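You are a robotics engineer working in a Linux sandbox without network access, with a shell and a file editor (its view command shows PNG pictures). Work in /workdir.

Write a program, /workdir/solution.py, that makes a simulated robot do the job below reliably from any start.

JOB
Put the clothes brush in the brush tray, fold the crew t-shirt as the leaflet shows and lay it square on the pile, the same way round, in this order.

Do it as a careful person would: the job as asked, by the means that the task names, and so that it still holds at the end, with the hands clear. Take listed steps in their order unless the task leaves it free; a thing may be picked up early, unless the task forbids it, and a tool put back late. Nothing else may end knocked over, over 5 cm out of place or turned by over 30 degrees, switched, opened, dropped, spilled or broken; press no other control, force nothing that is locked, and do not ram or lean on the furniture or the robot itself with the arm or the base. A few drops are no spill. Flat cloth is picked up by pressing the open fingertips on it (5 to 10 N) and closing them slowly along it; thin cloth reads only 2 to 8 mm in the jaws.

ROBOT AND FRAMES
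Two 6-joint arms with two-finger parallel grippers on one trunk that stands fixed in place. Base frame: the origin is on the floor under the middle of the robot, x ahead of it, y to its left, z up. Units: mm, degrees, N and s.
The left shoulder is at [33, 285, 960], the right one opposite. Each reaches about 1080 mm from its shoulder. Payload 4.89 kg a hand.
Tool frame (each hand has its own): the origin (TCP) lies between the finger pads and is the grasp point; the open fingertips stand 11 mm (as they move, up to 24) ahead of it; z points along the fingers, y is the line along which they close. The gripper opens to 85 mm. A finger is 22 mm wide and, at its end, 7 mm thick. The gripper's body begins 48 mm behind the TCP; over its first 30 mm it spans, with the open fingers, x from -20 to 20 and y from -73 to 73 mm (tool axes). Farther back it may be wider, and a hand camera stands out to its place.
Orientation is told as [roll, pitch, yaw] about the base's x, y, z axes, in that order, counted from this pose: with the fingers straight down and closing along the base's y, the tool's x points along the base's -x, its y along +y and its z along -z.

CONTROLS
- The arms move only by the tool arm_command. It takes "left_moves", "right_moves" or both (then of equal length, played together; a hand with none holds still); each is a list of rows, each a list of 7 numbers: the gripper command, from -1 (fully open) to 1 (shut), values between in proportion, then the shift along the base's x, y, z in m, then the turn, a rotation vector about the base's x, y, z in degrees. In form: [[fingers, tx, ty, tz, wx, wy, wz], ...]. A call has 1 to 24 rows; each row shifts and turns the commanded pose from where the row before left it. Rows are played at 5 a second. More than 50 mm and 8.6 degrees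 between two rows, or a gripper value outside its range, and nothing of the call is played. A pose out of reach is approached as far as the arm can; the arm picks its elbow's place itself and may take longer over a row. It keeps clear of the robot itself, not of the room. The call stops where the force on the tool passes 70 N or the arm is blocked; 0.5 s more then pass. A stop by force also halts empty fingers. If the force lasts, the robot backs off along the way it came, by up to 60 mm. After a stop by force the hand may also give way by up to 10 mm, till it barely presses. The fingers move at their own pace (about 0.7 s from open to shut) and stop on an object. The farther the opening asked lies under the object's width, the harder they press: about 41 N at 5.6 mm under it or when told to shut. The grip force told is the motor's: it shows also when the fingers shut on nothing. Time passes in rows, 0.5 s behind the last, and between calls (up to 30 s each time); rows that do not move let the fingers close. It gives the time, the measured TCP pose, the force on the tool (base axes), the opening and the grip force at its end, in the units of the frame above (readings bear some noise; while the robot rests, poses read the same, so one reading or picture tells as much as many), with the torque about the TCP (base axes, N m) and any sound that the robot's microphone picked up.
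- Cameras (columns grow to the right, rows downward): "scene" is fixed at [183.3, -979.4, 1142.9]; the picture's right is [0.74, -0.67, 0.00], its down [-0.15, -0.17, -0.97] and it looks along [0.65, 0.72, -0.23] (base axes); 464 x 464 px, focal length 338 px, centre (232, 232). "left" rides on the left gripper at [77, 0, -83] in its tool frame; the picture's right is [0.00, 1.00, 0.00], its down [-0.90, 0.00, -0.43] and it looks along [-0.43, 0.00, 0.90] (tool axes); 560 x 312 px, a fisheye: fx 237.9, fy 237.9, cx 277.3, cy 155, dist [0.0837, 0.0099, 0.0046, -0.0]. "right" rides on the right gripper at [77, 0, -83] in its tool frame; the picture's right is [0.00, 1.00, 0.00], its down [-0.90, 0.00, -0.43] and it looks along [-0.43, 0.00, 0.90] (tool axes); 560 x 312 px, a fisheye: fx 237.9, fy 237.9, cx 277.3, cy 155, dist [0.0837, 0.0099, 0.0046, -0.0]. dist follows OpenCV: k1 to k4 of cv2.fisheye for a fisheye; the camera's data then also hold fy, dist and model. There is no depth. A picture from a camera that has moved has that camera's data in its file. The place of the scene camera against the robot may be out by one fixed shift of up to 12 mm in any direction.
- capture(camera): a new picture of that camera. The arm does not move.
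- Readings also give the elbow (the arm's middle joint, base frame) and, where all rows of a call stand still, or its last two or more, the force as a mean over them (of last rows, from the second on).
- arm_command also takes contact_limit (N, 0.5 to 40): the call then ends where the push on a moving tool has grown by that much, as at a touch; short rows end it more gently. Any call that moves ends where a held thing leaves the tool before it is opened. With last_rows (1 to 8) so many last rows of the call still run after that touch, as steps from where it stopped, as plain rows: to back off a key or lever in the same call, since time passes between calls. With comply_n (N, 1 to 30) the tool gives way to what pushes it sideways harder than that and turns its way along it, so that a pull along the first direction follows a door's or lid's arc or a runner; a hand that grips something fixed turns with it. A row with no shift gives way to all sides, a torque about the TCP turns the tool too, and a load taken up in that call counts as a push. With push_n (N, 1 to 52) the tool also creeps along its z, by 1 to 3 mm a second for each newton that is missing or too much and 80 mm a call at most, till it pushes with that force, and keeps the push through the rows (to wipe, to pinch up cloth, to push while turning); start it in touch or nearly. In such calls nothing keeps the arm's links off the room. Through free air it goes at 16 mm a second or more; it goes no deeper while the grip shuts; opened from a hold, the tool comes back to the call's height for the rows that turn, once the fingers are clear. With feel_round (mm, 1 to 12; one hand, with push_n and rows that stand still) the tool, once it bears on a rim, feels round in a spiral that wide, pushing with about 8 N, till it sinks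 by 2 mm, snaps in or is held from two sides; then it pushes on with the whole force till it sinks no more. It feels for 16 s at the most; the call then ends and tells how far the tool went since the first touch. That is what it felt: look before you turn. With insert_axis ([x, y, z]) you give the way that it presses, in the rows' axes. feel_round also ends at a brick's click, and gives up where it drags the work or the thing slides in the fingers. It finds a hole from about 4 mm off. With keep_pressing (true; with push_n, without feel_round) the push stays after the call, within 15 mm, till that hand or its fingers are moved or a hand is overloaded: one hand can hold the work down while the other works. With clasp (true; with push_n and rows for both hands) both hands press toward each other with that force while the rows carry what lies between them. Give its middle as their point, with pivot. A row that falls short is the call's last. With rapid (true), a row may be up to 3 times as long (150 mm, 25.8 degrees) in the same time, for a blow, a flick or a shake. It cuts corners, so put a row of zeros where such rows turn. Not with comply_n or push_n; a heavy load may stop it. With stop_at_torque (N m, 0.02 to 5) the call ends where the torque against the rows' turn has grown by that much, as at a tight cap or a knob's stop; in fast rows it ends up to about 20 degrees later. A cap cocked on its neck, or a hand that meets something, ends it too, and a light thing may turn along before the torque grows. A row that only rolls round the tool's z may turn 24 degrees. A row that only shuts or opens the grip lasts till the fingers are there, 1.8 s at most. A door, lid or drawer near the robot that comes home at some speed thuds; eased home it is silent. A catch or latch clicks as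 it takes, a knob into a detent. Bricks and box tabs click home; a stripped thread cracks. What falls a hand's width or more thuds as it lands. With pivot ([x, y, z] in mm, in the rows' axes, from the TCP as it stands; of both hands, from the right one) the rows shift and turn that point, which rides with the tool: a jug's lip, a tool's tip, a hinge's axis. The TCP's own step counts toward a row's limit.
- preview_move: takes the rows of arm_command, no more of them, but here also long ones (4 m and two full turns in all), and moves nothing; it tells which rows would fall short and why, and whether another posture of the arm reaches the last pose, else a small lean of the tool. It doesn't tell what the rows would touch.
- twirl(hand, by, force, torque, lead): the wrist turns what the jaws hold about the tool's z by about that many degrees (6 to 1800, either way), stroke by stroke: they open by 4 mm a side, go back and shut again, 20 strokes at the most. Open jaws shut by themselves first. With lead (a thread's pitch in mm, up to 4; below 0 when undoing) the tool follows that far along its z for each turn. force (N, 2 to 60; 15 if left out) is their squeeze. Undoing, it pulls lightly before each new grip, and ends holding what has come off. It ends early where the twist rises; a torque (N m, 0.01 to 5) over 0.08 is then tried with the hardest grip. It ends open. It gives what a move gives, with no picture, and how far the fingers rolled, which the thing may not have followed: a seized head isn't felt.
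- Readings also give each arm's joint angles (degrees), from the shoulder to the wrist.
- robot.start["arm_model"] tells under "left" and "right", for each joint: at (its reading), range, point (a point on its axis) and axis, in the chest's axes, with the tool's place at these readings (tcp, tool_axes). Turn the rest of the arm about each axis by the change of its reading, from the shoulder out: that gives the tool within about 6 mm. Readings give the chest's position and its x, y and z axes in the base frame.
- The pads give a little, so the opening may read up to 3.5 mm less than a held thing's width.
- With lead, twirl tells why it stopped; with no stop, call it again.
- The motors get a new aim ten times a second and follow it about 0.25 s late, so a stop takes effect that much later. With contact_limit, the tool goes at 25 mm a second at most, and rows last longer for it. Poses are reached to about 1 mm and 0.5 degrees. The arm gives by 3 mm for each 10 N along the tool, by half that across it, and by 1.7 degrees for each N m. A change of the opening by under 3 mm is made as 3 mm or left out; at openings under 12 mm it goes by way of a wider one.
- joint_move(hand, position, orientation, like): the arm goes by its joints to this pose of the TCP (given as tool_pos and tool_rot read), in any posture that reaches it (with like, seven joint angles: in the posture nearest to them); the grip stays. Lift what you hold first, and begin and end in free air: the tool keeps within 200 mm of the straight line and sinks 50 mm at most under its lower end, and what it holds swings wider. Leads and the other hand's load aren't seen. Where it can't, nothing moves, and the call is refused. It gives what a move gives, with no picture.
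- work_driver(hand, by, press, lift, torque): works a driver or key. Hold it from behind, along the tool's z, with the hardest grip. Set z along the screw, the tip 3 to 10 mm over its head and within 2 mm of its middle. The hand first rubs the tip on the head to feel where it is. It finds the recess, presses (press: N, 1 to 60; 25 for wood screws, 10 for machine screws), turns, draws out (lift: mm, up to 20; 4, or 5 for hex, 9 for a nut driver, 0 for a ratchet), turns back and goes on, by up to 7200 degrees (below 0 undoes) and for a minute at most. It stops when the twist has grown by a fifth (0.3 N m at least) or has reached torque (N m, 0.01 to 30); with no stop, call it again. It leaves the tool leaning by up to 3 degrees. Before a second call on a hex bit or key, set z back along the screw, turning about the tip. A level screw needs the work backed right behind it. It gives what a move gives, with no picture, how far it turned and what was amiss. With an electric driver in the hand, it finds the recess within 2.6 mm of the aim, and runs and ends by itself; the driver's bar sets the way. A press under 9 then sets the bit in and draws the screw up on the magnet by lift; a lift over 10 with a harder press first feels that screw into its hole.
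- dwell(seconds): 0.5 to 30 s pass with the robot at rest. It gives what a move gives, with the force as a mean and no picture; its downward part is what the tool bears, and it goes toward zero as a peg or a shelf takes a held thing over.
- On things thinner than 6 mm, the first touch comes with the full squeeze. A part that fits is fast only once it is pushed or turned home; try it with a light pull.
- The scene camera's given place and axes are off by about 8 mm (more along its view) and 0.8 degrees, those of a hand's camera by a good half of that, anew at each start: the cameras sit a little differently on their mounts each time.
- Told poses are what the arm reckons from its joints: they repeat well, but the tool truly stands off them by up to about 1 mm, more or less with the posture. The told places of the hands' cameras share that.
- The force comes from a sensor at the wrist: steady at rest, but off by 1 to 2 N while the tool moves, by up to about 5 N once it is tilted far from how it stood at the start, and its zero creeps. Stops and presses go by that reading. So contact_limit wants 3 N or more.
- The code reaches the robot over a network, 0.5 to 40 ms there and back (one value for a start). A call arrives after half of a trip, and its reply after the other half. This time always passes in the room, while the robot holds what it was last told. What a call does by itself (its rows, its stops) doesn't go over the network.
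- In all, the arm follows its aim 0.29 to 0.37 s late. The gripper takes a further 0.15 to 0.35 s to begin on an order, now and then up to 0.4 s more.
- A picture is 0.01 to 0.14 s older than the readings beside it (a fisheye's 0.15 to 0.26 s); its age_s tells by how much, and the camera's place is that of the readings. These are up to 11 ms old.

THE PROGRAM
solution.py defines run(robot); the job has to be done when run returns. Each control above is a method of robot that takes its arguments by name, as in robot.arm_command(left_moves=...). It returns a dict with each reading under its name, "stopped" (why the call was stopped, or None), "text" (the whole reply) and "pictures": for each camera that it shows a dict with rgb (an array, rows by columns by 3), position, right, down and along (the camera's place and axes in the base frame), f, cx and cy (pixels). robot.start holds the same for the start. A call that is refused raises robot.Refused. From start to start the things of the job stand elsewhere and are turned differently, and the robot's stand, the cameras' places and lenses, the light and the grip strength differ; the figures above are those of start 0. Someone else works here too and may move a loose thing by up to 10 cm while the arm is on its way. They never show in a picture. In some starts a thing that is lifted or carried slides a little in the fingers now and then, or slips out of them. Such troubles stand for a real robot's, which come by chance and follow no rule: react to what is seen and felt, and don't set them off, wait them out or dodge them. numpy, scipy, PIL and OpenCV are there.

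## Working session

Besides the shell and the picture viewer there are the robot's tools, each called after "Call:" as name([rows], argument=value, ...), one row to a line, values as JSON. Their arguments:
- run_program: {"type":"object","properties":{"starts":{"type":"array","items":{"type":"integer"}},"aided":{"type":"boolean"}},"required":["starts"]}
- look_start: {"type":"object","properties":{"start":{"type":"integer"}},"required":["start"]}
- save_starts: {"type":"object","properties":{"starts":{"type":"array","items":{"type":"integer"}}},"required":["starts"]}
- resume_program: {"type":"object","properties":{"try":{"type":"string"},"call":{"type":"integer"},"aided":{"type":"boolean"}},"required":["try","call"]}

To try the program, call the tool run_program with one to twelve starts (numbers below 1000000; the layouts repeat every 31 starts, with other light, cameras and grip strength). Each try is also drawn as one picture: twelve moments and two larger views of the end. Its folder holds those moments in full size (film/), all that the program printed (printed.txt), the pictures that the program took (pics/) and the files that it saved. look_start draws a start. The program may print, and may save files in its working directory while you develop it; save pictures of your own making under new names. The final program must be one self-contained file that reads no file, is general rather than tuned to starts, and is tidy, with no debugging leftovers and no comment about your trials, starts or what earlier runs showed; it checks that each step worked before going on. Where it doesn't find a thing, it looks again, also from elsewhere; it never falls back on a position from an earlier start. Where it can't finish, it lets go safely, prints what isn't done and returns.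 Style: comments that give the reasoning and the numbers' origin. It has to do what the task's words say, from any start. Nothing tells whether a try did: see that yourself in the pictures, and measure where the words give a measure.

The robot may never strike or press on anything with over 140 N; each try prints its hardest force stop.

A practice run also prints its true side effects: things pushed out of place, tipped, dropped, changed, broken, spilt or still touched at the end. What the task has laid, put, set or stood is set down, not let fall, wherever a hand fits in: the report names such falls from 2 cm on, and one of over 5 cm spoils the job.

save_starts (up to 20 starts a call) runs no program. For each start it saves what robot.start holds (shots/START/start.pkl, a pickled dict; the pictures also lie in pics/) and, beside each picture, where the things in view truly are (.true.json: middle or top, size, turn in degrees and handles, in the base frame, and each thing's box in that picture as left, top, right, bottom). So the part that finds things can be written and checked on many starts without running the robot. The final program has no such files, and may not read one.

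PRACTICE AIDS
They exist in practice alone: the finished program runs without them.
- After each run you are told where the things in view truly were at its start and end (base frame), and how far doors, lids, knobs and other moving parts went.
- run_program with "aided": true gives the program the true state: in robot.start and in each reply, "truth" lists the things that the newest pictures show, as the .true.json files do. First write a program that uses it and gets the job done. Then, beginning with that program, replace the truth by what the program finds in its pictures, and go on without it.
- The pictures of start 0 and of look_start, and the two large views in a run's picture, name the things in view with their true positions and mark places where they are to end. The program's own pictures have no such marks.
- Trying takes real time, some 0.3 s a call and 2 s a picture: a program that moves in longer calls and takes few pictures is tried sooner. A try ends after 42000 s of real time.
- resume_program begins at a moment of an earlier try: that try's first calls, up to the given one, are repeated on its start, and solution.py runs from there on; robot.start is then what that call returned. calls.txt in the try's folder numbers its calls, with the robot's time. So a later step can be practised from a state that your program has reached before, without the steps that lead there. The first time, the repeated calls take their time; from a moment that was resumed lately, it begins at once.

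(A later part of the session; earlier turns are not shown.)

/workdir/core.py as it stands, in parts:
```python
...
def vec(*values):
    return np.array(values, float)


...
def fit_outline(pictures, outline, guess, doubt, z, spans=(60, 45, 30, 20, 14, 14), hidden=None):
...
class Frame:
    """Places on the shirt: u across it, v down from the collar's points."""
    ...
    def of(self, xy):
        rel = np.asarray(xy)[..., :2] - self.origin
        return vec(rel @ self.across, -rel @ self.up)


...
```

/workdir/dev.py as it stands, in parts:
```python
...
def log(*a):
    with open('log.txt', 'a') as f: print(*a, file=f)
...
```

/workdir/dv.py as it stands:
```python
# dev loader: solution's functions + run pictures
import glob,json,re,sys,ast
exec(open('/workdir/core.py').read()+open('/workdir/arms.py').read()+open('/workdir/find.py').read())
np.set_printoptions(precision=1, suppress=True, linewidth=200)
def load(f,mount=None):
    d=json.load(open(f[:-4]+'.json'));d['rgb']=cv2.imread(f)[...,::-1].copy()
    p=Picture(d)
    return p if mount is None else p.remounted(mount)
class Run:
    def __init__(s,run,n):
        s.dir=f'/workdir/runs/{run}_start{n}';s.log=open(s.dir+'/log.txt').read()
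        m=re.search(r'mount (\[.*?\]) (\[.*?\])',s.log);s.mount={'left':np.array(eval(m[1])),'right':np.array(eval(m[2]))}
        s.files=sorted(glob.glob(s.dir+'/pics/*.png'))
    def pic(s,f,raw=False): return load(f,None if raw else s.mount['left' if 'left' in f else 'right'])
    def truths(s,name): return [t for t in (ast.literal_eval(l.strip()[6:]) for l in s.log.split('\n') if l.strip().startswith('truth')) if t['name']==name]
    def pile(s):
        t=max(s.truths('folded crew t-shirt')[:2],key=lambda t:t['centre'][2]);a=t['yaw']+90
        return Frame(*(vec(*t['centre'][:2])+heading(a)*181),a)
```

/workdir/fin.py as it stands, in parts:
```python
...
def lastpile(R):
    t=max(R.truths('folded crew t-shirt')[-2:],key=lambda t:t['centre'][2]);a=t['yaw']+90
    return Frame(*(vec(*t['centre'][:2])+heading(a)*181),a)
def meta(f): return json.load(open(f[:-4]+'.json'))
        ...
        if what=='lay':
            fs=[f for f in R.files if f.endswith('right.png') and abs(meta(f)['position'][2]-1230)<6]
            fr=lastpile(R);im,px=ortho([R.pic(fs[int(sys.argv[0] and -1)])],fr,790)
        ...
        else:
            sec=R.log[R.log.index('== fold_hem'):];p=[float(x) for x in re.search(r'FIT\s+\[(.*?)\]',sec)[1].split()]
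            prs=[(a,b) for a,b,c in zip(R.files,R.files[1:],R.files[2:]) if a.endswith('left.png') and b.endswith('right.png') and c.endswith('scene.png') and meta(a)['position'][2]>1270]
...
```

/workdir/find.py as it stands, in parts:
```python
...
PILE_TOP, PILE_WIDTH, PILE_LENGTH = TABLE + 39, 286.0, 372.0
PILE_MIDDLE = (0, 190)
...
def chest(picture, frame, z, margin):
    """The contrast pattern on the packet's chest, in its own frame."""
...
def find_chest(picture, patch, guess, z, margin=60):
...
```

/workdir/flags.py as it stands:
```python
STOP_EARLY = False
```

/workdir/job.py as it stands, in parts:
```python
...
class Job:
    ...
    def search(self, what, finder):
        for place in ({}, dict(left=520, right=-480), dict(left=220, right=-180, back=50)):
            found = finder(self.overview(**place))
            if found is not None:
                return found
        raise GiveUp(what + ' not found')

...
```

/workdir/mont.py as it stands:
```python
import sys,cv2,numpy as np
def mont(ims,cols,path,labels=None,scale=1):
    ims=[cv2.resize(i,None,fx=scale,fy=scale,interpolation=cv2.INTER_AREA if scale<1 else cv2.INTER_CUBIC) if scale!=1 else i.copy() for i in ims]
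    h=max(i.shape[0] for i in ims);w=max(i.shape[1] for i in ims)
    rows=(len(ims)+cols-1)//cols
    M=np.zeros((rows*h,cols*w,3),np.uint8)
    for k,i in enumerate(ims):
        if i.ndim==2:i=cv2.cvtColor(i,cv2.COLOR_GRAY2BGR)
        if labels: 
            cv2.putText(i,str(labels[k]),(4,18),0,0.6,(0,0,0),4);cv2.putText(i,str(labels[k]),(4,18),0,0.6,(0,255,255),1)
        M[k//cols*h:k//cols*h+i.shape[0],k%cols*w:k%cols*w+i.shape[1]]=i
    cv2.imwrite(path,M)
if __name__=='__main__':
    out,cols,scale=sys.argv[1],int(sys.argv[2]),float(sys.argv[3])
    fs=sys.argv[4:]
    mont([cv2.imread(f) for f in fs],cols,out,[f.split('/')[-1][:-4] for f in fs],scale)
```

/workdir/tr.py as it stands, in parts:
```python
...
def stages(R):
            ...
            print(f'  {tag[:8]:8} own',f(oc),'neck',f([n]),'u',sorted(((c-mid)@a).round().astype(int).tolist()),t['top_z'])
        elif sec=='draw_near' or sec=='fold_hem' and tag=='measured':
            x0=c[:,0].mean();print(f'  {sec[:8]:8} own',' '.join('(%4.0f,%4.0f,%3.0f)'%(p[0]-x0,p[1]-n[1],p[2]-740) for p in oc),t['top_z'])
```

```bash
cd /workdir; python - <<'E'
from tr import *
from fin import lastpile,meta
eye={'93':360,'133':366,'156':357,'188':360,'223':362,'271':358,'289':360,'360':358,'386':360,'459':366}
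for s in eye:
    R=Run('019',s);fr=lastpile(R)
    fs=[f for f in R.files if f.endswith('right.png') and abs(meta(f)['position'][2]-1230)<6]
    patch=chest(R.pic(fs[-2]),fr,PILE_TOP,0);f2,m=find_chest(R.pic(fs[-1]),patch,fr,PILE_TOP+16)
    st=stages(R);sec,tag,(l,r),t=st[-1];hem=[x for x in st if x[0]=='fold_hem'][-1][3]
    p=[float(x) for x in re.search(r'FIT\s+\[(.*?)\]',R.log[R.log.index('== fold_hem'):])[1].split()]
    held=re.findall(r'([\d.]+) *\]\)',R.log.split('held')[-1].split('\n')[0]) if 0 else ''
    print(s,'len',p[-2:],'tips',fr.of(l),fr.of(r),'print',fr.of(f2(*PILE_MIDDLE))-PILE_MIDDLE,round(f2.angle-fr.angle,1),round(m,2),'neck',fr.of(vec(*t['neck'])),t['neck'][2],'crease',round(eye[s]*1.15-70),'corners',sorted(fr.of(vec(*c))[1].round() for c in t['corners'])[2:])
E
```

```text
93 len [359.6, 367.5] tips [-119.8  321.3] [127.2 326. ] print [  4.4 -41.8] -5.0 0.86 neck [ 2.6 12.4] 742.0 crease 344 corners [np.float64(334.0), np.float64(339.0)]
133 len [359.4, 367.7] tips [-123.3  326.3] [122.7 327.9] print [ -4.1 -36.3] -3.5 0.88 neck [ -5.5 -12.1] 768.0 crease 351 corners [np.float64(329.0), np.float64(340.0)]
156 len [364.5, 355.8] tips [-122.9  330.1] [126.1 323.3] print [  3.9 -35.8] -2.5 0.86 neck [  3.8 -11.4] 768.0 crease 341 corners [np.float64(330.0), np.float64(333.0)]
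188 len [367.3, 360.7] tips [-128.   336.9] [126.4 330.6] print [  2. -30.] -0.5 0.89 neck [-2.7  6.4] 752.0 crease 344 corners [np.float64(338.0), np.float64(339.0)]
223 len [363.7, 364.5] tips [-115.3  327.8] [120.  320.8] print [  6.1 -39.7] -2.5 0.86 neck [ -4.5 -12. ] 768.0 crease 346 corners [np.float64(333.0), np.float64(341.0)]
271 len [364.8, 364.7] tips [-125.9  321.1] [127.7 332.9] print [ 22.  -35.9] -2.0 0.9 neck [ 21.2 -10.8] 771.0 crease 342 corners [np.float64(333.0), np.float64(344.0)]
289 len [361.0, 358.8] tips [-122.4  338.6] [125.  330.4] print [  4. -30.] -1.0 0.88 neck [ 3.2 -9. ] 776.0 crease 344 corners [np.float64(340.0), np.float64(340.0)]
360 len [361.0, 362.6] tips [-117.3  315.9] [130.  319.5] print [  6. -36.] -0.5 0.86 neck [ -5.3 -11.2] 770.0 crease 342 corners [np.float64(327.0), np.float64(328.0)]
386 len [359.1, 362.7] tips [-123.6  330.5] [129.3 322.7] print [  9.6 -29.5] -1.5 0.88 neck [10.3 -9.2] 775.0 crease 344 corners [np.float64(333.0), np.float64(333.0)]
459 len [367.9, 359.4] tips [-124.7  334.3] [124.6 330.8] print [  1.9 -36. ] -3.5 0.86 neck [ -6.9 -11.8] 768.0 crease 351 corners [np.float64(341.0), np.float64(347.0)]
```

```bash
cd /workdir; python - <<'E'
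from tr import *
from fin import lastpile,meta
for s in '93 133 156 188 223 271 289 360 386 459'.split():
    R=Run('019',s);fr=lastpile(R)
    fs=[f for f in R.files if f.endswith('right.png') and abs(meta(f)['position'][2]-1230)<6]
    for off in ((0,0),(25,-25)):
        p,_,miss=fit_outline([R.pic(fs[-1])],folded_outline,[*fr.origin+off,fr.angle,*np.repeat([140,-140,365],2)],[30,30,4,12,12,12,12,10,10],PILE_TOP+4,(45,30,24,24))
        f=Frame(*p[:3]);print(s,fr.of(f(0,190))-(0,190),round(f.angle-fr.angle,1),p[3:],np.mean(abs(miss)<10).round(2),np.isfinite(miss).mean().round(2))
E
```

```text
93 [ 5.9 16.1] -0.5 [ 167.7  140.4 -161.2 -141.   365.   365. ] 0.58 0.61
93 [ 7.2 15.8] -0.8 [ 165.8  139.8 -163.3 -141.6  365.   365.1] 0.58 0.6
133 [  0.  -18.3] 0.4 [ 167.   141.5 -163.9 -147.1  381.9  368.8] 0.76 0.81
133 [  0.7 -18.7] 0.2 [ 165.8  141.6 -164.8 -147.3  381.9  368.5] 0.76 0.8
156 [  5.1 -15.5] 0.3 [ 179.8  145.7 -170.6 -142.6  379.6  373.7] 0.85 0.89
156 [  5.6 -15.7] 0.2 [ 179.   145.7 -171.5 -142.7  379.8  373. ] 0.85 0.89
188 [3.8 2.9] 1.6 [ 183.6  146.9 -178.4 -153.   360.2  365.5] 0.63 0.71
188 [4.7 2.7] 1.4 [ 182.2  146.5 -179.8 -153.5  360.2  365.6] 0.63 0.71
223 [  2.5 -12.9] -0.3 [ 176.1  147.9 -146.8 -136.4  359.9  364.8] 0.71 0.75
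223 [  4.  -13.3] -0.8 [ 173.6  147.6 -149.  -136.7  359.6  364.8] 0.69 0.75
271 [ 17.5 -14.7] -1.6 [ 185.   145.3 -170.5 -142.5  359.3  365. ] 0.71 0.72
271 [ 17.8 -14.8] -1.7 [ 184.5  145.4 -170.9 -142.5  359.2  365. ] 0.71 0.72
289 [  5.4 -16.8] 0.2 [ 178.6  151.6 -177.3 -142.5  364.8  365.2] 0.72 0.72
289 [  5.6 -16.9] 0.1 [ 178.2  151.6 -177.7 -142.5  364.7  365.2] 0.72 0.72
360 [ 11.1 -15.8] 1.9 [ 182.   158.6 -167.2 -145.4  376.7  373. ] 0.81 0.87
360 [ 12.7 -16.1] 1.4 [ 179.6  158.3 -169.7 -145.7  376.   373.7] 0.81 0.87
386 [  7.3 -19.4] -0.6 [ 181.2  147.7 -185.5 -148.4  376.   366. ] 0.78 0.8
386 [  7.7 -19.5] -0.8 [ 180.7  147.6 -186.2 -148.4  376.1  366. ] 0.78 0.8
459 [  4.1 -15. ] 0.1 [ 181.3  147.2 -168.3 -144.2  376.3  369.6] 0.78 0.81
459 [  4.9 -15.3] -0.3 [ 179.7  147.4 -170.1 -143.8  376.1  369.6] 0.77 0.81
```

```bash
cd /workdir; wc -l core.py arms.py find.py dev.py flags.py job.py stubs.py; cat job.py
```

```text
  165 core.py
  143 arms.py
  214 find.py
   20 dev.py
    1 flags.py
  562 job.py
   34 stubs.py
 1139 total


# ---------------------------------------------------------------- the job

WIDTH, FOLDED_LENGTH = 284.0, 365.0
REST = {'left': (vec(560, 560, 1080), tool(), 85), 'right': (vec(560, -620, 1080), tool(), 85)}
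OTHER = {'left': 'right', 'right': 'left'}
UP = vec(0, 0, 1)


def mirrored(point, a, b):
    d = (b - a) / np.linalg.norm(b - a)
    return 2 * (a + d * ((point - a) @ d)) - point


def sink(turn, gap):
    """How far the lowest corner of the fingertips lies under their middle."""
    return 11 * abs(turn[2, 0]) + (gap / 2 + 5) * abs(turn[2, 1]) + (13 * (gap / 85) ** 2.5 - 2) * turn[2, 2]


class Spot:
    """Where and how a hand comes down on cloth; rim is the cloth's edge there as (point, outward direction)."""

    def __init__(self, place, turn, gap, layers, floor=TABLE, rim=None, force=6.5):
        self.turn, self.gap, self.rim, self.force = turn, gap, rim, force
        self.level = floor + 1.5 * layers
        self.tip = at(place, floor + sink(turn, gap) + (0.9 * layers - 1) * (rim is None))


def bite(hand, point, inward, depth, gap, layers, yaw, least=0):
    """A pinch across the cloth's edge, the inner finger landing depth inside it."""
    place = point + heading(inward) * (depth - gap / 2)
    turn = leaning(hand, at(place, TABLE), yaw, (yaw + 90) % 180 - 90, least)
    if depth > gap + 3:
        spot = Spot(place, turn, gap, layers)
    else:
        spot = Spot(place, swung(turn, math.degrees(0.8 * layers / gap), inward), gap, layers, rim=True)
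    spot.rim = point, -heading(inward)
    return spot


class Job:
    def __init__(self, robot):
        self.arms = Arms(robot)
        self.tray = None

    # ---- looking

    def look(self, *ways, **poses):
        self.arms.move(*ways, poses, {hand: () for hand in poses})
        return [self.arms.picture(hand) for hand in poses]

    def overview(self, *ways, left=380, right=-300, back=0):
        return self.look(*ways, left=eye_at(vec(600 - back, left, 1290), 0, 7.5), right=eye_at(vec(600 - back, right, 1290), 0, 7.5))

    def search(self, what, finder):
        for place in ({}, dict(left=520, right=-480), dict(left=220, right=-180, back=50)):
            found = finder(self.overview(**place))
            if found is not None:
                return found
        raise GiveUp(what + ' not found')

    def survey(self):
        eyes = {'left': vec(600, 380, 1290), 'right': vec(600, -300, 1290)}
        turned = self.look(left=eye_at(eyes['left'], -90, 7.5), right=eye_at(eyes['right'], 90, 7.5))
        tilted = self.look(left=eye_at(eyes['left'], 0, 7.5, -40), right=eye_at(eyes['right'], 0, 7.5, 40))
        for hand, *pictures in zip(HANDS, self.overview(), turned, tilted):
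            self.arms.mount[hand] = mount_error(*pictures)
        self.edge, self.left_end = self.search('table', find_table)
        self.tray = self.search('tray', self.see_tray)
        log('mount', *[m.round(2).tolist() for m in self.arms.mount.values()], 'table', self.edge, self.left_end)

    def locate_pile(self):
        self.see_pile(self.search('pile', lambda pictures: find_pile(pictures[1:])))

    def see_pile(self, guess, z=PILE_TOP - 8):
        for back in range(0, 150, 10):
            pose = eye_at(at(guess(0, 230 + back), 1230), 0, -8)
            if reaches('right', *pose[:2]):
                break
        self.pile_view, = self.look(right=pose)
        self.pile = fit_pile([self.pile_view], guess, z) or self.search('pile', find_pile)
        log('pile', self.pile(0, 181), self.pile.angle); logtruth(self.arms, 'folded')

    # ---- brush and tray

    def see_tray(self, pictures):
        return find_tray(pictures, self.edge, self.left_end, self.tray.angle if self.tray else 90)

    def look_into_tray(self):
        """The tray, seen from straight above, and whether the brush lies in it."""
        for _ in range(3):
            pictures = self.look(left=eye_at(at(self.tray.centre, 1060), 0, -10))
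            tray, before = self.see_tray(pictures), self.tray
            self.tray = tray or self.search('tray', self.see_tray)
            if tray and np.linalg.norm(tray.centre - before.centre) < 45:
                break
        brush = find_brush(*pictures)
        log('tray', self.tray.centre, self.tray.angle, self.tray.size, 'brush', brush); logtruth(self.arms, 'brush')
        if not brush:
            return False
        ends = brush[0][:2] + np.outer([1, -1], heading(brush[1])) * BRUSH_SIZE[0] / 2 - self.tray.centre
        return np.all(np.abs(ends @ np.transpose([heading(self.tray.angle), heading(self.tray.angle + 90)])) < (90, 30))

    def stow_brush(self):
        def nearest_brush(pictures):
            brushes = [(np.linalg.norm(found[0] - picture.eye), *found, pictures)
                       for picture in pictures if (found := find_brush(picture))]
            return min(brushes, key=lambda item: item[0])[1:] if brushes else None

        for _ in range(7):
            top, angle, pictures = self.search('brush', nearest_brush)
            log('brush', top, angle); logtruth(self.arms, 'brush')
            hand = 'left' if stretch('left', top - 25 * UP, tool(angle)) < 816 else 'right'
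            if not self.take_brush(hand, top, angle):
                continue
            if hand == 'left':
                self.brush_into_tray()
            else:
                self.set_brush_down(hand, self.free_spot(pictures), 0, TABLE)
            self.arms.move({hand: (at(self.arms.tip(hand), TABLE + 150),)}, {hand: (None, None, 85)})
            if hand == 'left' and self.look_into_tray():
                return
        raise GiveUp('the brush is not in the tray')

    def take_brush(self, hand, top, angle):
        arms = self.arms
        arms.go(**{OTHER[hand]: REST[OTHER[hand]]})
        for _ in range(3):
            hover = top + 108 * UP
            found = find_brush(*self.look(**{hand: (hover, leaning(hand, hover, angle), 85)}))
            if not found:
                return False
            moved = np.linalg.norm(found[0] - top)
            top, angle = found
            if moved < 20:
                break
        arms.go(**{hand: (top + 10 * UP, leaning(hand, top, angle), 70)})
        stop = arms.go(**{hand: (top - 24 * UP,)}, contact_limit=8)
        if not stop:
            arms.go(**{hand: (None, None, 0)})
        rep(arms, 'brush grip')
        if stop or not self.holds_brush(hand):
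            arms.move({hand: (None, None, 75)}, {hand: (top + 80 * UP,)})
            return False
        self.above_foot = arms.tip(hand)[2] - (top[2] - BRUSH_HEIGHT)
        arms.go(**{hand: (at(arms.tip(hand), max(top[2] + 10, TABLE + 100)),)}, step=30)
        return self.holds_brush(hand)

    def holds_brush(self, hand):
        return 28 < self.arms.gap(hand) < 50

    def free_spot(self, pictures):
        """The clearest bit of table, for the brush lying along x, that both hands reach."""
        room = CELL * cv2.distanceTransform(np.uint8(plan_view(pictures, TABLE)[0] < 0.2), cv2.DIST_L2, 5)
        room = cv2.erode(room, np.ones((int(80 / CELL), 1)))[::4, ::4]
        for index in np.argsort(-room, axis=None):
            spot = GRID[::4, ::4].reshape(-1, 2)[index]
            if room.flat[index] < 26:
                break
            if spot[0] < 900 and abs(spot[1]) < 330 and all(stretch(hand, at(spot, TABLE + 10), tool()) < 808 for hand in HANDS):
                return spot
        raise GiveUp('no free place to pass the brush to the left hand')

    def set_brush_down(self, hand, spot, angle, floor):
        arms = self.arms
        down = at(spot, floor + self.above_foot)
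        arms.move({hand: (at(spot, arms.tip(hand)[2]), tool(angle))}, {hand: (down + 30 * UP,)})
        if self.holds_brush(hand):
            arms.go(**{hand: (down - 14 * UP,)}, step=3.2, contact_limit=4)
        rep(arms, 'brush down')
        arms.move({hand: (None, None, 56)})

    def brush_into_tray(self):
        for offset in (vec(40, -200, 200), vec(0, -240, 300), vec(60, -130, 330)):
            tray = self.see_tray(self.look(left=(at(self.tray.centre, TABLE) + offset, tool())))
            if tray or not self.holds_brush('left'):
                break
        self.tray = tray or self.tray
        log('tray', self.tray.centre, self.tray.angle)
        if self.holds_brush('left'):
            self.set_brush_down('left', self.tray.centre - 7 * heading(self.tray.angle), self.tray.angle - 180, TABLE + 4)

    def shift_tray(self, centre, angle):
        """Drag the tray, just seen from above, by the end wall that it had on its left."""
        arms = self.arms

        def grip(centre, angle, up=0):
            return {'left': (at(centre + heading(angle) * (TRAY_SIZE[0] / 2 - 1), TABLE + 10 + up), tool(angle - 90))}

        for _ in range(4):
            tray = self.tray
            if np.linalg.norm(centre - tray.centre) + abs(angle - tray.angle) < 18:
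                return
            arms.move({'left': (*grip(tray.centre, tray.angle, 60)['left'], 24)}, grip(tray.centre, tray.angle, 22))
            if not arms.move(grip(tray.centre, tray.angle), contact_limit=5):
                arms.go(left=(None, None, 0))
                rep(arms, 'tray grip')
                if 1 < arms.gap('left') < 10:
                    clear = grip(vec(self.edge + 115, self.left_end - 150), min(angle, tray.angle), 2)
                    arms.move(*[clear] * (abs(angle - tray.angle) > 45), grip(centre, angle, 2))
                    tray.centre, tray.angle = centre.copy(), angle
            arms.move({'left': (None, None, 24)}, {'left': (arms.tip('left') + 60 * UP,)})
            self.look_into_tray()
        raise GiveUp('the tray would not move')

    # ---- handling cloth

    def press(self, spots):
        """Open fingertips onto the cloth. spots: hand -> Spot."""
        arms = self.arms
        tips = {hand: spot.tip.copy() for hand, spot in spots.items()}
        arms.move({hand: (tips[hand] + 80 * UP, spot.turn, spot.gap) for hand, spot in spots.items()},
                  {hand: (tips[hand] + 35 * UP,) for hand in spots}, {hand: () for hand in spots}, batch=10)
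        zero = {hand: arms.force(hand)[2] for hand in spots}
        for hand, spot in spots.items():
            if spot.rim:
                point, out = spot.rim
                offsets = edge_offsets(arms.picture(hand), point + np.outer([-4, 0, 4], [out[1], -out[0]]),
                                       np.tile(out, (3, 1)), spot.level, 18)
                log('  rim', hand, offsets)
                if np.isfinite(offsets).any():
                    tips[hand][:2] += np.nanmedian(offsets) * out
        arms.move({hand: (tips[hand] + 9 * UP,) for hand in spots}, {hand: (tips[hand],) for hand in spots})
        for _ in range(5):
            short = {hand: spot.force - (arms.force(hand)[2] - zero[hand]) for hand, spot in spots.items() if spot.force}
            rep(arms, '  press')
            if all(-0.55 < value / spots[hand].force < 0.35 for hand, value in short.items()):
                break
            arms.go(**{hand: (arms.tip(hand) - np.clip(0.42 * value, -3, 2.7) * UP,) for hand, value in short.items()})

    def pinch(self, spots, closer=0.0, lift=14):
        arms = self.arms
        todo = dict(spots)
        for attempt in range(2):
            self.press(todo)
            for hand in todo: arms.picture(hand)
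            shifts = {hand: at(heading(bearing(arms.tip(OTHER[hand]) - arms.tip(hand))) * closer * (len(todo) == 2), 1.6) for hand in todo}
            arms.go(**{hand: (arms.tip(hand) + shifts[hand], None, 0) for hand in todo})
            rep(arms, '  shut')
            arms.move({hand: (arms.tip(hand) + 3 * UP,) for hand in todo}, {hand: (arms.tip(hand) + lift * UP,) for hand in todo})
            rep(arms, '  pinched')
            self.peek(*spots)
            todo = {hand: spots[hand] for hand in todo if arms.gap(hand) < 0.8}
            if not todo:
                return
            for spot in todo.values():
                if spot.rim:
                    spot.tip[:2] -= 14 * spot.rim[1]
                    spot.rim = None
                spot.gap = max(spot.gap, 40)
        raise GiveUp('the cloth would not come up')

    def let_go(self, *hands, gap=34, onward=vec(0, 0)):
        arms = self.arms
        rep(arms, '  before letting go'); self.peek(*hands)
        ways = [{hand: (None, None, gap) for hand in hands}]
        if onward.any():
            ways.append({hand: (arms.tip(hand) + at(onward, -5.0),) for hand in hands})
            ways[-1]['step'] = 20
        ways.append({hand: (arms.tip(hand) + at(onward, 35.0) - 45 * arms.turn(hand)[:, 2],) for hand in hands})
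        arms.move(*ways)

    def peek(self, *hands):
        for hand in hands:
            self.arms.picture(hand)
        scene(self.arms)

    def fit(self, pictures, outline, guess, doubt, z):
        p, _, miss = fit_outline(pictures, outline, guess, doubt, z, hidden=lambda xy: over(self.pile, xy, 15))
        log('  guess', np.array(guess, float)); log('  FIT  ', p, 'seen', np.isfinite(miss).mean().round(2), 'good', np.mean(np.abs(miss) < 6).round(2))
        rep(self.arms, '  measured'); scene(self.arms)
        return p

    def measure(self, outline, guess, doubt, z):
        middle = Frame(*guess[:3])
        pictures = self.overview(left=max(middle(0, 60)[1], 120), right=min(middle(0, 600)[1], middle(0, 60)[1] - 440, 0))
        return self.fit(pictures, outline, guess, doubt, z)

    def pile_side(self):
        return self.pile(-PILE_WIDTH / 2, vec(0, PILE_LENGTH))[:, 1].max()

    # ---- folding

    def spread(self):
        arms, edge = self.arms, self.edge
        heap = self.search('shirt', lambda pictures: find_heap(pictures, self.pile))
        middle = (heap.min(0) + heap.max(0)) / 2
        for back, side in ((270, 0), (310, 40), (250, -40)):
            eyes = [vec(heap[:, 0].max() - back, middle[1] + side + y, 1080) for y in (200, -170)]
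            pictures = self.look(left=eye_at(eyes[0], 0, 7.5), right=eye_at(eyes[1], 0, 7.5))
            necks = [neck for picture in pictures if (neck := find_neck([picture], self.pile))]
            log('necks', [(n.origin, round(n.angle, 1)) for n in necks])
            if necks:
                break
        else:
            raise GiveUp("the shirt's collar was not found")
        neck = Frame(*np.mean([[*each.origin, each.angle] for each in necks], 0))
        shoulder, tab = neck(-149, top_edge(149) + 28), neck(141.5, 113)
        yaw = neck.angle + 12
        self.pinch({'left': Spot(shoulder, leaning('left', at(shoulder, TABLE), yaw, yaw, least=20), 40, 2),
                    'right': Spot(tab, leaning('right', at(tab, TABLE + 28), neck.angle, neck.angle + 19, least=25), 40, 0, TABLE + 21, force=0)})

        hem_y = max(self.pile_side() + 65, min(self.left_end - 825, -150))
        span, ahead = 585.0, 62.0
        high = TABLE + 387
        arms.move({'left': (arms.tip('left') + (-60, 40, 155),), 'right': (arms.tip('right') + (-80, -60, 175),)},
                  {'left': (vec(edge, hem_y + span - 40, high), tool(36)), 'right': (vec(edge, hem_y + 20, high + ahead), tool(-15))})
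        rep(arms, 'up')
        arms.go(left=(vec(edge - 150, hem_y + span, high), tool(72)), right=(vec(edge - 150, hem_y, high + ahead), tool(-30)), step=30)
        while span < 635:
            tension = (arms.force('right')[1] - arms.force('left')[1]) / 2
            rep(arms, f'hang span {span} tension {tension:.1f}')
            if tension > 1.9:
                break
            span += 10
            arms.go(left=(vec(edge - 150, hem_y + span, high),))
        self.peek('right')
        apart = math.hypot(span, ahead)
        arms.move({'left': (vec(edge - 90, hem_y + span, TABLE + 37),), 'right': (vec(edge - 90 + 0.3 * ahead, hem_y, TABLE + 37 + ahead),)},
                  {'left': (vec(edge + 40, hem_y + span, TABLE + 42),), 'right': (vec(edge + 40 + ahead, hem_y, TABLE + 42),)})
        rep(arms, 'edge')
        hem = vec(edge + 450, hem_y, TABLE + 18)
        while stretch('right', hem, tool(-30, 44, 20)) > 803:
            hem[0] -= 5
        lead = 140 - ahead
        while stretch('left', hem + (lead, apart, 3), tool(60, 46, 15)) > 803:
            lead -= 5
        ways = []
        for part in (0.55, 1.0):
            right = arms.tip('right') + part * (hem - arms.tip('right'))
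            dx = -ahead + (lead + ahead) * (0.3 if part < 1 else 1)
            left = right + (dx, math.sqrt(apart ** 2 - dx ** 2), 3)
            swing = math.degrees(math.asin((dx + ahead) / apart))
            ways.append({'left': (left, leaning('left', left, 72 - swing)), 'right': (right, leaning('right', right, -30 - swing))})
        arms.move(*ways, step=36)
        rep(arms, 'far')
        angle = bearing(left - right) - 5.8
        frame = Frame(*left[:2], angle)
        frame = Frame(*frame(-145, -62), angle)
        travel, spin, tilt, sweep = 147, -60, 40, 40
        back = -travel * at(frame.across, 0.0)
        end = right + back + 4 * UP
        arms.move({'right': (right + 0.45 * back + 45 * UP,)},
                  {'right': (end, leaning('right', end, spin - swing, angle - 75, least=tilt))}, step=30)
        self.let_go('right', gap=24, onward=-sweep * frame.across)
        self.let_go('left', gap=30)
        return self.measure(spread_outline, [*frame.origin, angle, 140, 140, -HALF, LENGTH, 0, 0],
                            [40, 40, 6, 25, 40, 12, 15, 12, 12], TABLE + 6)

    def fold_near_side(self, p):
        arms, frame = self.arms, Frame(*p[:3])
        far_top, far_hem, near_hem, length, du, dv = p[3:]
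        near_top = np.clip(0.6 * far_top - 1.6 * WIDTH / 2, -152, -128)
        near_end = np.clip(far_hem - far_top + near_top, -168, -118)
        line = frame(near_top, 37), frame(near_end, length)
        gap, depth, room, tilt, sweep = 40, 30, 3, 20, 45
        inward = frame.angle - 90
        rims = {'left': frame(-TOP_EDGE[-1][0] - du + 2, TOP_EDGE[-1][1] + dv + 5), 'right': frame(near_hem, length - 18)}
        yaws = {'left': frame.angle - 180, 'right': frame.angle}
        spots, goals = {}, {}
        for hand, more, beyond in (('left', 8, -10), ('right', 0, -12)):
            deep = max(depth + more, self.edge + room + gap / 2 - rims[hand][0])
            spots[hand] = bite(hand, rims[hand], inward, deep, gap, 2, yaws[hand])
            if rims[hand][0] < self.edge + 12:
                spots[hand].rim = None
            goals[hand] = at(mirrored(rims[hand] + deep * frame.across, *line) + beyond * frame.across, TABLE + 25)
            log('  rim', rims[hand], 'deep', deep)
        log('  near', near_top, near_end)
        self.pinch(spots)
        middle, end = {}, {}
        for hand in HANDS:
            start, goal = arms.tip(hand), goals[hand]
            end[hand] = (goal, leaning(hand, goal, yaws[hand], inward, least=-tilt))
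            middle[hand] = ((start + goal) / 2 + 0.36 * np.linalg.norm(goal - start) * UP, tool(yaws[hand]))
        arms.move(middle, end, step=38)
        self.let_go(*HANDS, gap=26, onward=sweep * frame.across)
        return self.measure(folded_outline, [*p[:3], far_top, far_hem, near_top, near_end, length, length],
                            [20, 20, 3, 8, 8, 25, 25, 8, 8], TABLE + 9)

    def draw_near(self, p):
        arms, frame = self.arms, Frame(*p[:3])
        far_top, far_end, near_top, near_end, far_length, length = p[3:]
        skew = math.degrees(math.atan2(near_top - near_end, length))
        collar_y = max(min(self.left_end - 122, self.edge - 45), self.pile_side() + 10 + max(far_length, length))
        goal = Frame(self.edge + 16 - near_top, collar_y, 90 + skew)
        points = {'left': (near_top + 22, 85), 'right': (near_end + 22, length - 45)}
        spots = {}
        for hand, point in points.items():
            place = frame(*point)
            spots[hand] = Spot(place, leaning(hand, at(place, TABLE), frame.angle - 90, frame.angle - 90), 30, 4, force=5.5)
        self.press(spots)
        spin = Rotation.from_euler('z', goal.angle - frame.angle, degrees=True).as_matrix()
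        arms.move({hand: (at(goal(*point), arms.tip(hand)[2]), spin @ arms.turn(hand)) for hand, point in points.items()}, step=32, batch=7)
        arms.go(**{hand: (arms.tip(hand) + 70 * UP,) for hand in HANDS})
        return self.measure(folded_outline, [*goal.origin, goal.angle, *p[3:]], [30, 30, 4, 8, 8, 12, 12, 8, 8], TABLE + 9)

    def pinch_end(self, p, gap, depth, layers, askew=0):
        """Pinch both corners of the end opposite the collar. Returns the cloth's points at the fingertips."""
        frame = Frame(*p[:3])
        _, far_end, _, near_end, far_length, near_length = p[3:]
        inset = min(24, (far_end - near_end - 232) / 2)
        inward = bearing(frame(far_end, far_length) - frame(near_end, near_length)) + 90
        far = bite('left', frame(far_end - inset, far_length), inward, depth, gap, layers, inward - 90 - askew)
        lean = round(math.degrees(math.acos(-far.turn[2, 2])))
        near = bite('right', frame(near_end + inset, near_length), inward, depth, gap, layers, inward - 90, least=lean + 6)
        log('  lean', lean)
        self.pinch({'left': far, 'right': near})
        return {hand: self.arms.tip(hand)[:2] + heading(inward) * gap / 2 for hand in HANDS}

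    def fold_hem(self, p):
        arms, flat = self.arms, Frame(*p[:3])
        far_top, far_end, near_top, near_end, _, _ = p[3:]
        gap, depth, sweep, tilt = V['hem']
        held = {hand: flat.of(place) for hand, place in self.pinch_end(p, gap, depth, 4).items()}
        aside = (far_top + near_top - far_end - near_end) / 2
        crease = FOLDED_LENGTH + 4
        free = np.mean([v for _, v in held.values()]) - crease
        slide = max(flat(0, crease)[1] - 120, 25)
        frame = Frame(*flat(0, slide), flat.angle)
        log('  held', held, 'free', free, 'slide', slide)

        def way(frame, along, height, part):
            poses = {}
            for hand, (u, v) in held.items():
                tip = at(frame(u + aside * part, crease + along * (v - crease)), TABLE + height)
                toward = bearing(tip - BASE[hand]) + (-15 if hand == 'left' else 15) * (part < 1)
                poses[hand] = (tip, leaning(hand, tip, frame.angle - 90, toward, least=12))
            if part == 1 and tilt:
                poses['left'] = (poses['left'][0], tool(frame.angle - 90, tilt, frame.angle - 180))
            return poses

        arms.move(way(frame, 160 / free, free - 5, 0.2), way(frame, 0, free - 5, 0.5), step=42, batch=10)
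        rep(arms, 'apex')
        arms.move({hand: () for hand in HANDS})
        collar = np.transpose([(far_top, 110), *shoulders(far_top, near_top), (near_top, 110)])
        q, _, miss = fit_outline([arms.picture(hand) for hand in HANDS], lambda q: Frame(*q)(*collar),
                                 [*frame.origin, frame.angle], [15, 30, 3], TABLE + 6)
        log('  collar', frame.origin, frame.angle, q, np.mean(np.abs(miss) < 6).round(2)); scene(arms)
        if np.mean(np.abs(miss) < 6) > 0.4:
            frame = Frame(*q)
        arms.move(way(frame, -1, 32, 1), step=36, batch=10)
        self.let_go(*HANDS, gap=26, onward=sweep * frame.up)
        far, near = (far_top + far_end) / 2, (near_top + near_end) / 2
        return self.measure(folded_outline, [*frame.origin, frame.angle, far_top, far, near_top, near, FOLDED_LENGTH, FOLDED_LENGTH],
                            [15, 20, 3, 6, 10, 6, 10, 25, 25], TABLE + 13)

    # ---- the pile

    def push_pile(self, goal):
        """One stroke with the open fingers against the lower shirt. Returns where the pile should now lie."""
        arms, frame = self.arms, self.pile
        way, spin = goal(*PILE_MIDDLE) - frame(*PILE_MIDDLE), goal.angle - frame.angle
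        side = max((-90, 0, 90), key=lambda side: heading(frame.angle + spin / 2 + side) @ way)
        inward = heading(frame.angle + spin / 2 + side)
        leftward = vec(-inward[1], inward[0])
        length = max(way @ inward, 2)
        slant = np.clip(1.15 * (way @ leftward) / length, -0.45, 0.45)
        depth = PILE_WIDTH / 2 if side else 368 - PILE_MIDDLE[1]
        aside = np.clip(depth * slant + 125 ** 2 * math.radians(spin) / length, -85, 85)

        def pose(part, back=0.0, up=0.0):
            angle = frame.angle + side + spin * part
            place = frame(*PILE_MIDDLE) + part * length * (inward + slant * leftward)
            place += aside * heading(angle - 90) - (depth + 4 + back) * heading(angle)
            turn = eased('right', at(place, TABLE + 5), tool(angle, 16, angle))
            return {'right': (at(place, TABLE + 6 + up + sink(turn, 85)), turn, 85)}

        log('  stroke side', side, 'slant', round(slant, 2), 'aside', round(aside), 'way', way, 'spin', round(spin, 1))
        arms.move(pose(0, 24, 90), pose(0, 24))
        arms.move(pose(0), pose(0.5), pose(1), step=28, batch=8)
        rep(arms, '  pushed')
        arms.move(pose(1, 20), pose(1, 30, 100))
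        return Frame.about(frame(*PILE_MIDDLE) + length * (inward + slant / 1.15 * leftward), PILE_MIDDLE, goal.angle)

    def bring_pile(self, p):
        crease_y = folded_outline(p)[:, 1].min()
        goal = Frame.about(vec(min(self.edge + 188, 805), min(crease_y - 205, -70)), PILE_MIDDLE, 5)
        log('goal', goal(0, 181))
        self.arms.go(left=REST['left'])
        self.see_pile(self.pile)
        self.pile_home = self.pile
        for _ in range(3):
            self.see_pile(self.push_pile(goal))
            if np.linalg.norm(self.pile(*PILE_MIDDLE) - goal(*PILE_MIDDLE)) < 45:
                break
        self.print_patch = chest(self.pile_view, self.pile, PILE_TOP, 0)
        return p

    def turn_over(self, p):
        arms, flat, pile = self.arms, Frame(*p[:3]), self.pile
        far_top, far_end, near_top, near_end, far_length, near_length = p[3:]
        gap, depth, beyond, tilt, opening, low = V['lay']
        length = (far_length + near_length) / 2
        top, bottom = flat((far_top + near_top) / 2, 37), flat((far_end + near_end) / 2, length)
        packet = Frame.about(top, (0, 37), bearing(top - bottom))
        held = {hand: packet.of(place) for hand, place in self.pinch_end(p, gap, depth, 8).items()}
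        down = np.mean([v for _, v in held.values()])
        log('  held', held)

        def hanging(place, angle, height):
            tips = {hand: at(place + u * heading(angle), height + v - down) for hand, (u, v) in held.items()}
            return {hand: (tip, leaning(hand, tip, angle, least=10)) for hand, tip in tips.items()}

        def laying(along, height, lean):
            tips = {hand: at(pile(-u, along + (v - down) * (along > 100)), PILE_TOP + height + (v - down) * (along <= 100))
                    for hand, (u, v) in held.items()}
            return {hand: (tip, leaning(hand, tip, pile.angle + 90, pile.angle, least=lean)) for hand, tip in tips.items()}

        clear = PILE_TOP + down + 25
        lifted = packet(-30, down - 90)
        arms.move(hanging(packet(-10, down - 45), packet.angle - 90, TABLE + 190), hanging(lifted, packet.angle - 90, clear), step=42, batch=9)
        rep(arms, 'hang'); self.peek(*HANDS)
        arms.move(hanging((lifted + pile(0, 110)) / 2, pile.angle + 55, clear), laying(-beyond, down + 20, 45), batch=9)
        rep(arms, 'over the pile'); self.peek(*HANDS)
        end = down + (365 - length) / 2
        arms.move(laying(-beyond + 5, down - 15, 45), laying(end - beyond - 10, low + 22, tilt), laying(end, low, tilt), step=32, batch=9)
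        self.let_go(*HANDS, gap=opening)
        self.arms.go(left=REST['left'])
        self.see_pile(pile, PILE_TOP + 4)
        frame, match = find_chest(self.pile_view, self.print_patch, pile, PILE_TOP + 16)
        log('  print at', pile.of(frame(*PILE_MIDDLE)) - PILE_MIDDLE, frame.angle - pile.angle, match); rep(arms, '  measured'); scene(arms)
        self.inspect()

    def return_pile(self, _):
        for _ in range(4):
            home, pile = self.pile_home, self.pile
            if np.linalg.norm(home(*PILE_MIDDLE) - pile(*PILE_MIDDLE)) + 3 * abs(home.angle - pile.angle) < 15:
                break
            self.see_pile(self.push_pile(home), PILE_TOP + 4)
        scene(self.arms)

    def inspect(self):
        self.look(right=eye_at(at(self.pile(330, 180), 900), self.pile.angle + 90, 30))
        self.arms.go(right=(self.arms.tip('right') + 120 * UP,))


def variant(k):
    return dict(hem=((40, 30, 0, 0), (30, 24, 35, 25), (40, 30, 35, 25))[k % 3],
                lay=((50, 40, 35, 50, 26, 20), (40, 30, 35, 50, 20, 16), (40, 30, 60, 36, 26, 20), (32, 26, 50, 58, 20, 14))[k % 4])


V = variant(start_no() // 31 - 3)


def run(robot):
    job = Job(robot)
    log(V)
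    try:
        job.survey()
        job.stow_brush()
        home = job.tray.centre.copy(), job.tray.angle
        job.shift_tray(vec(job.edge + 115, job.left_end - 50), 180)
        job.locate_pile()
        p = job.spread()
        for step in (job.fold_near_side, job.draw_near, job.fold_hem, job.bring_pile, job.turn_over, job.return_pile):
            log('==', step.__name__)
            p = step(p)
        job.look_into_tray(); job.shift_tray(*home)
        job.overview()
    except (GiveUp, robot.Refused) as trouble:
        print('Not done:', trouble); log('Not done:', trouble)
```

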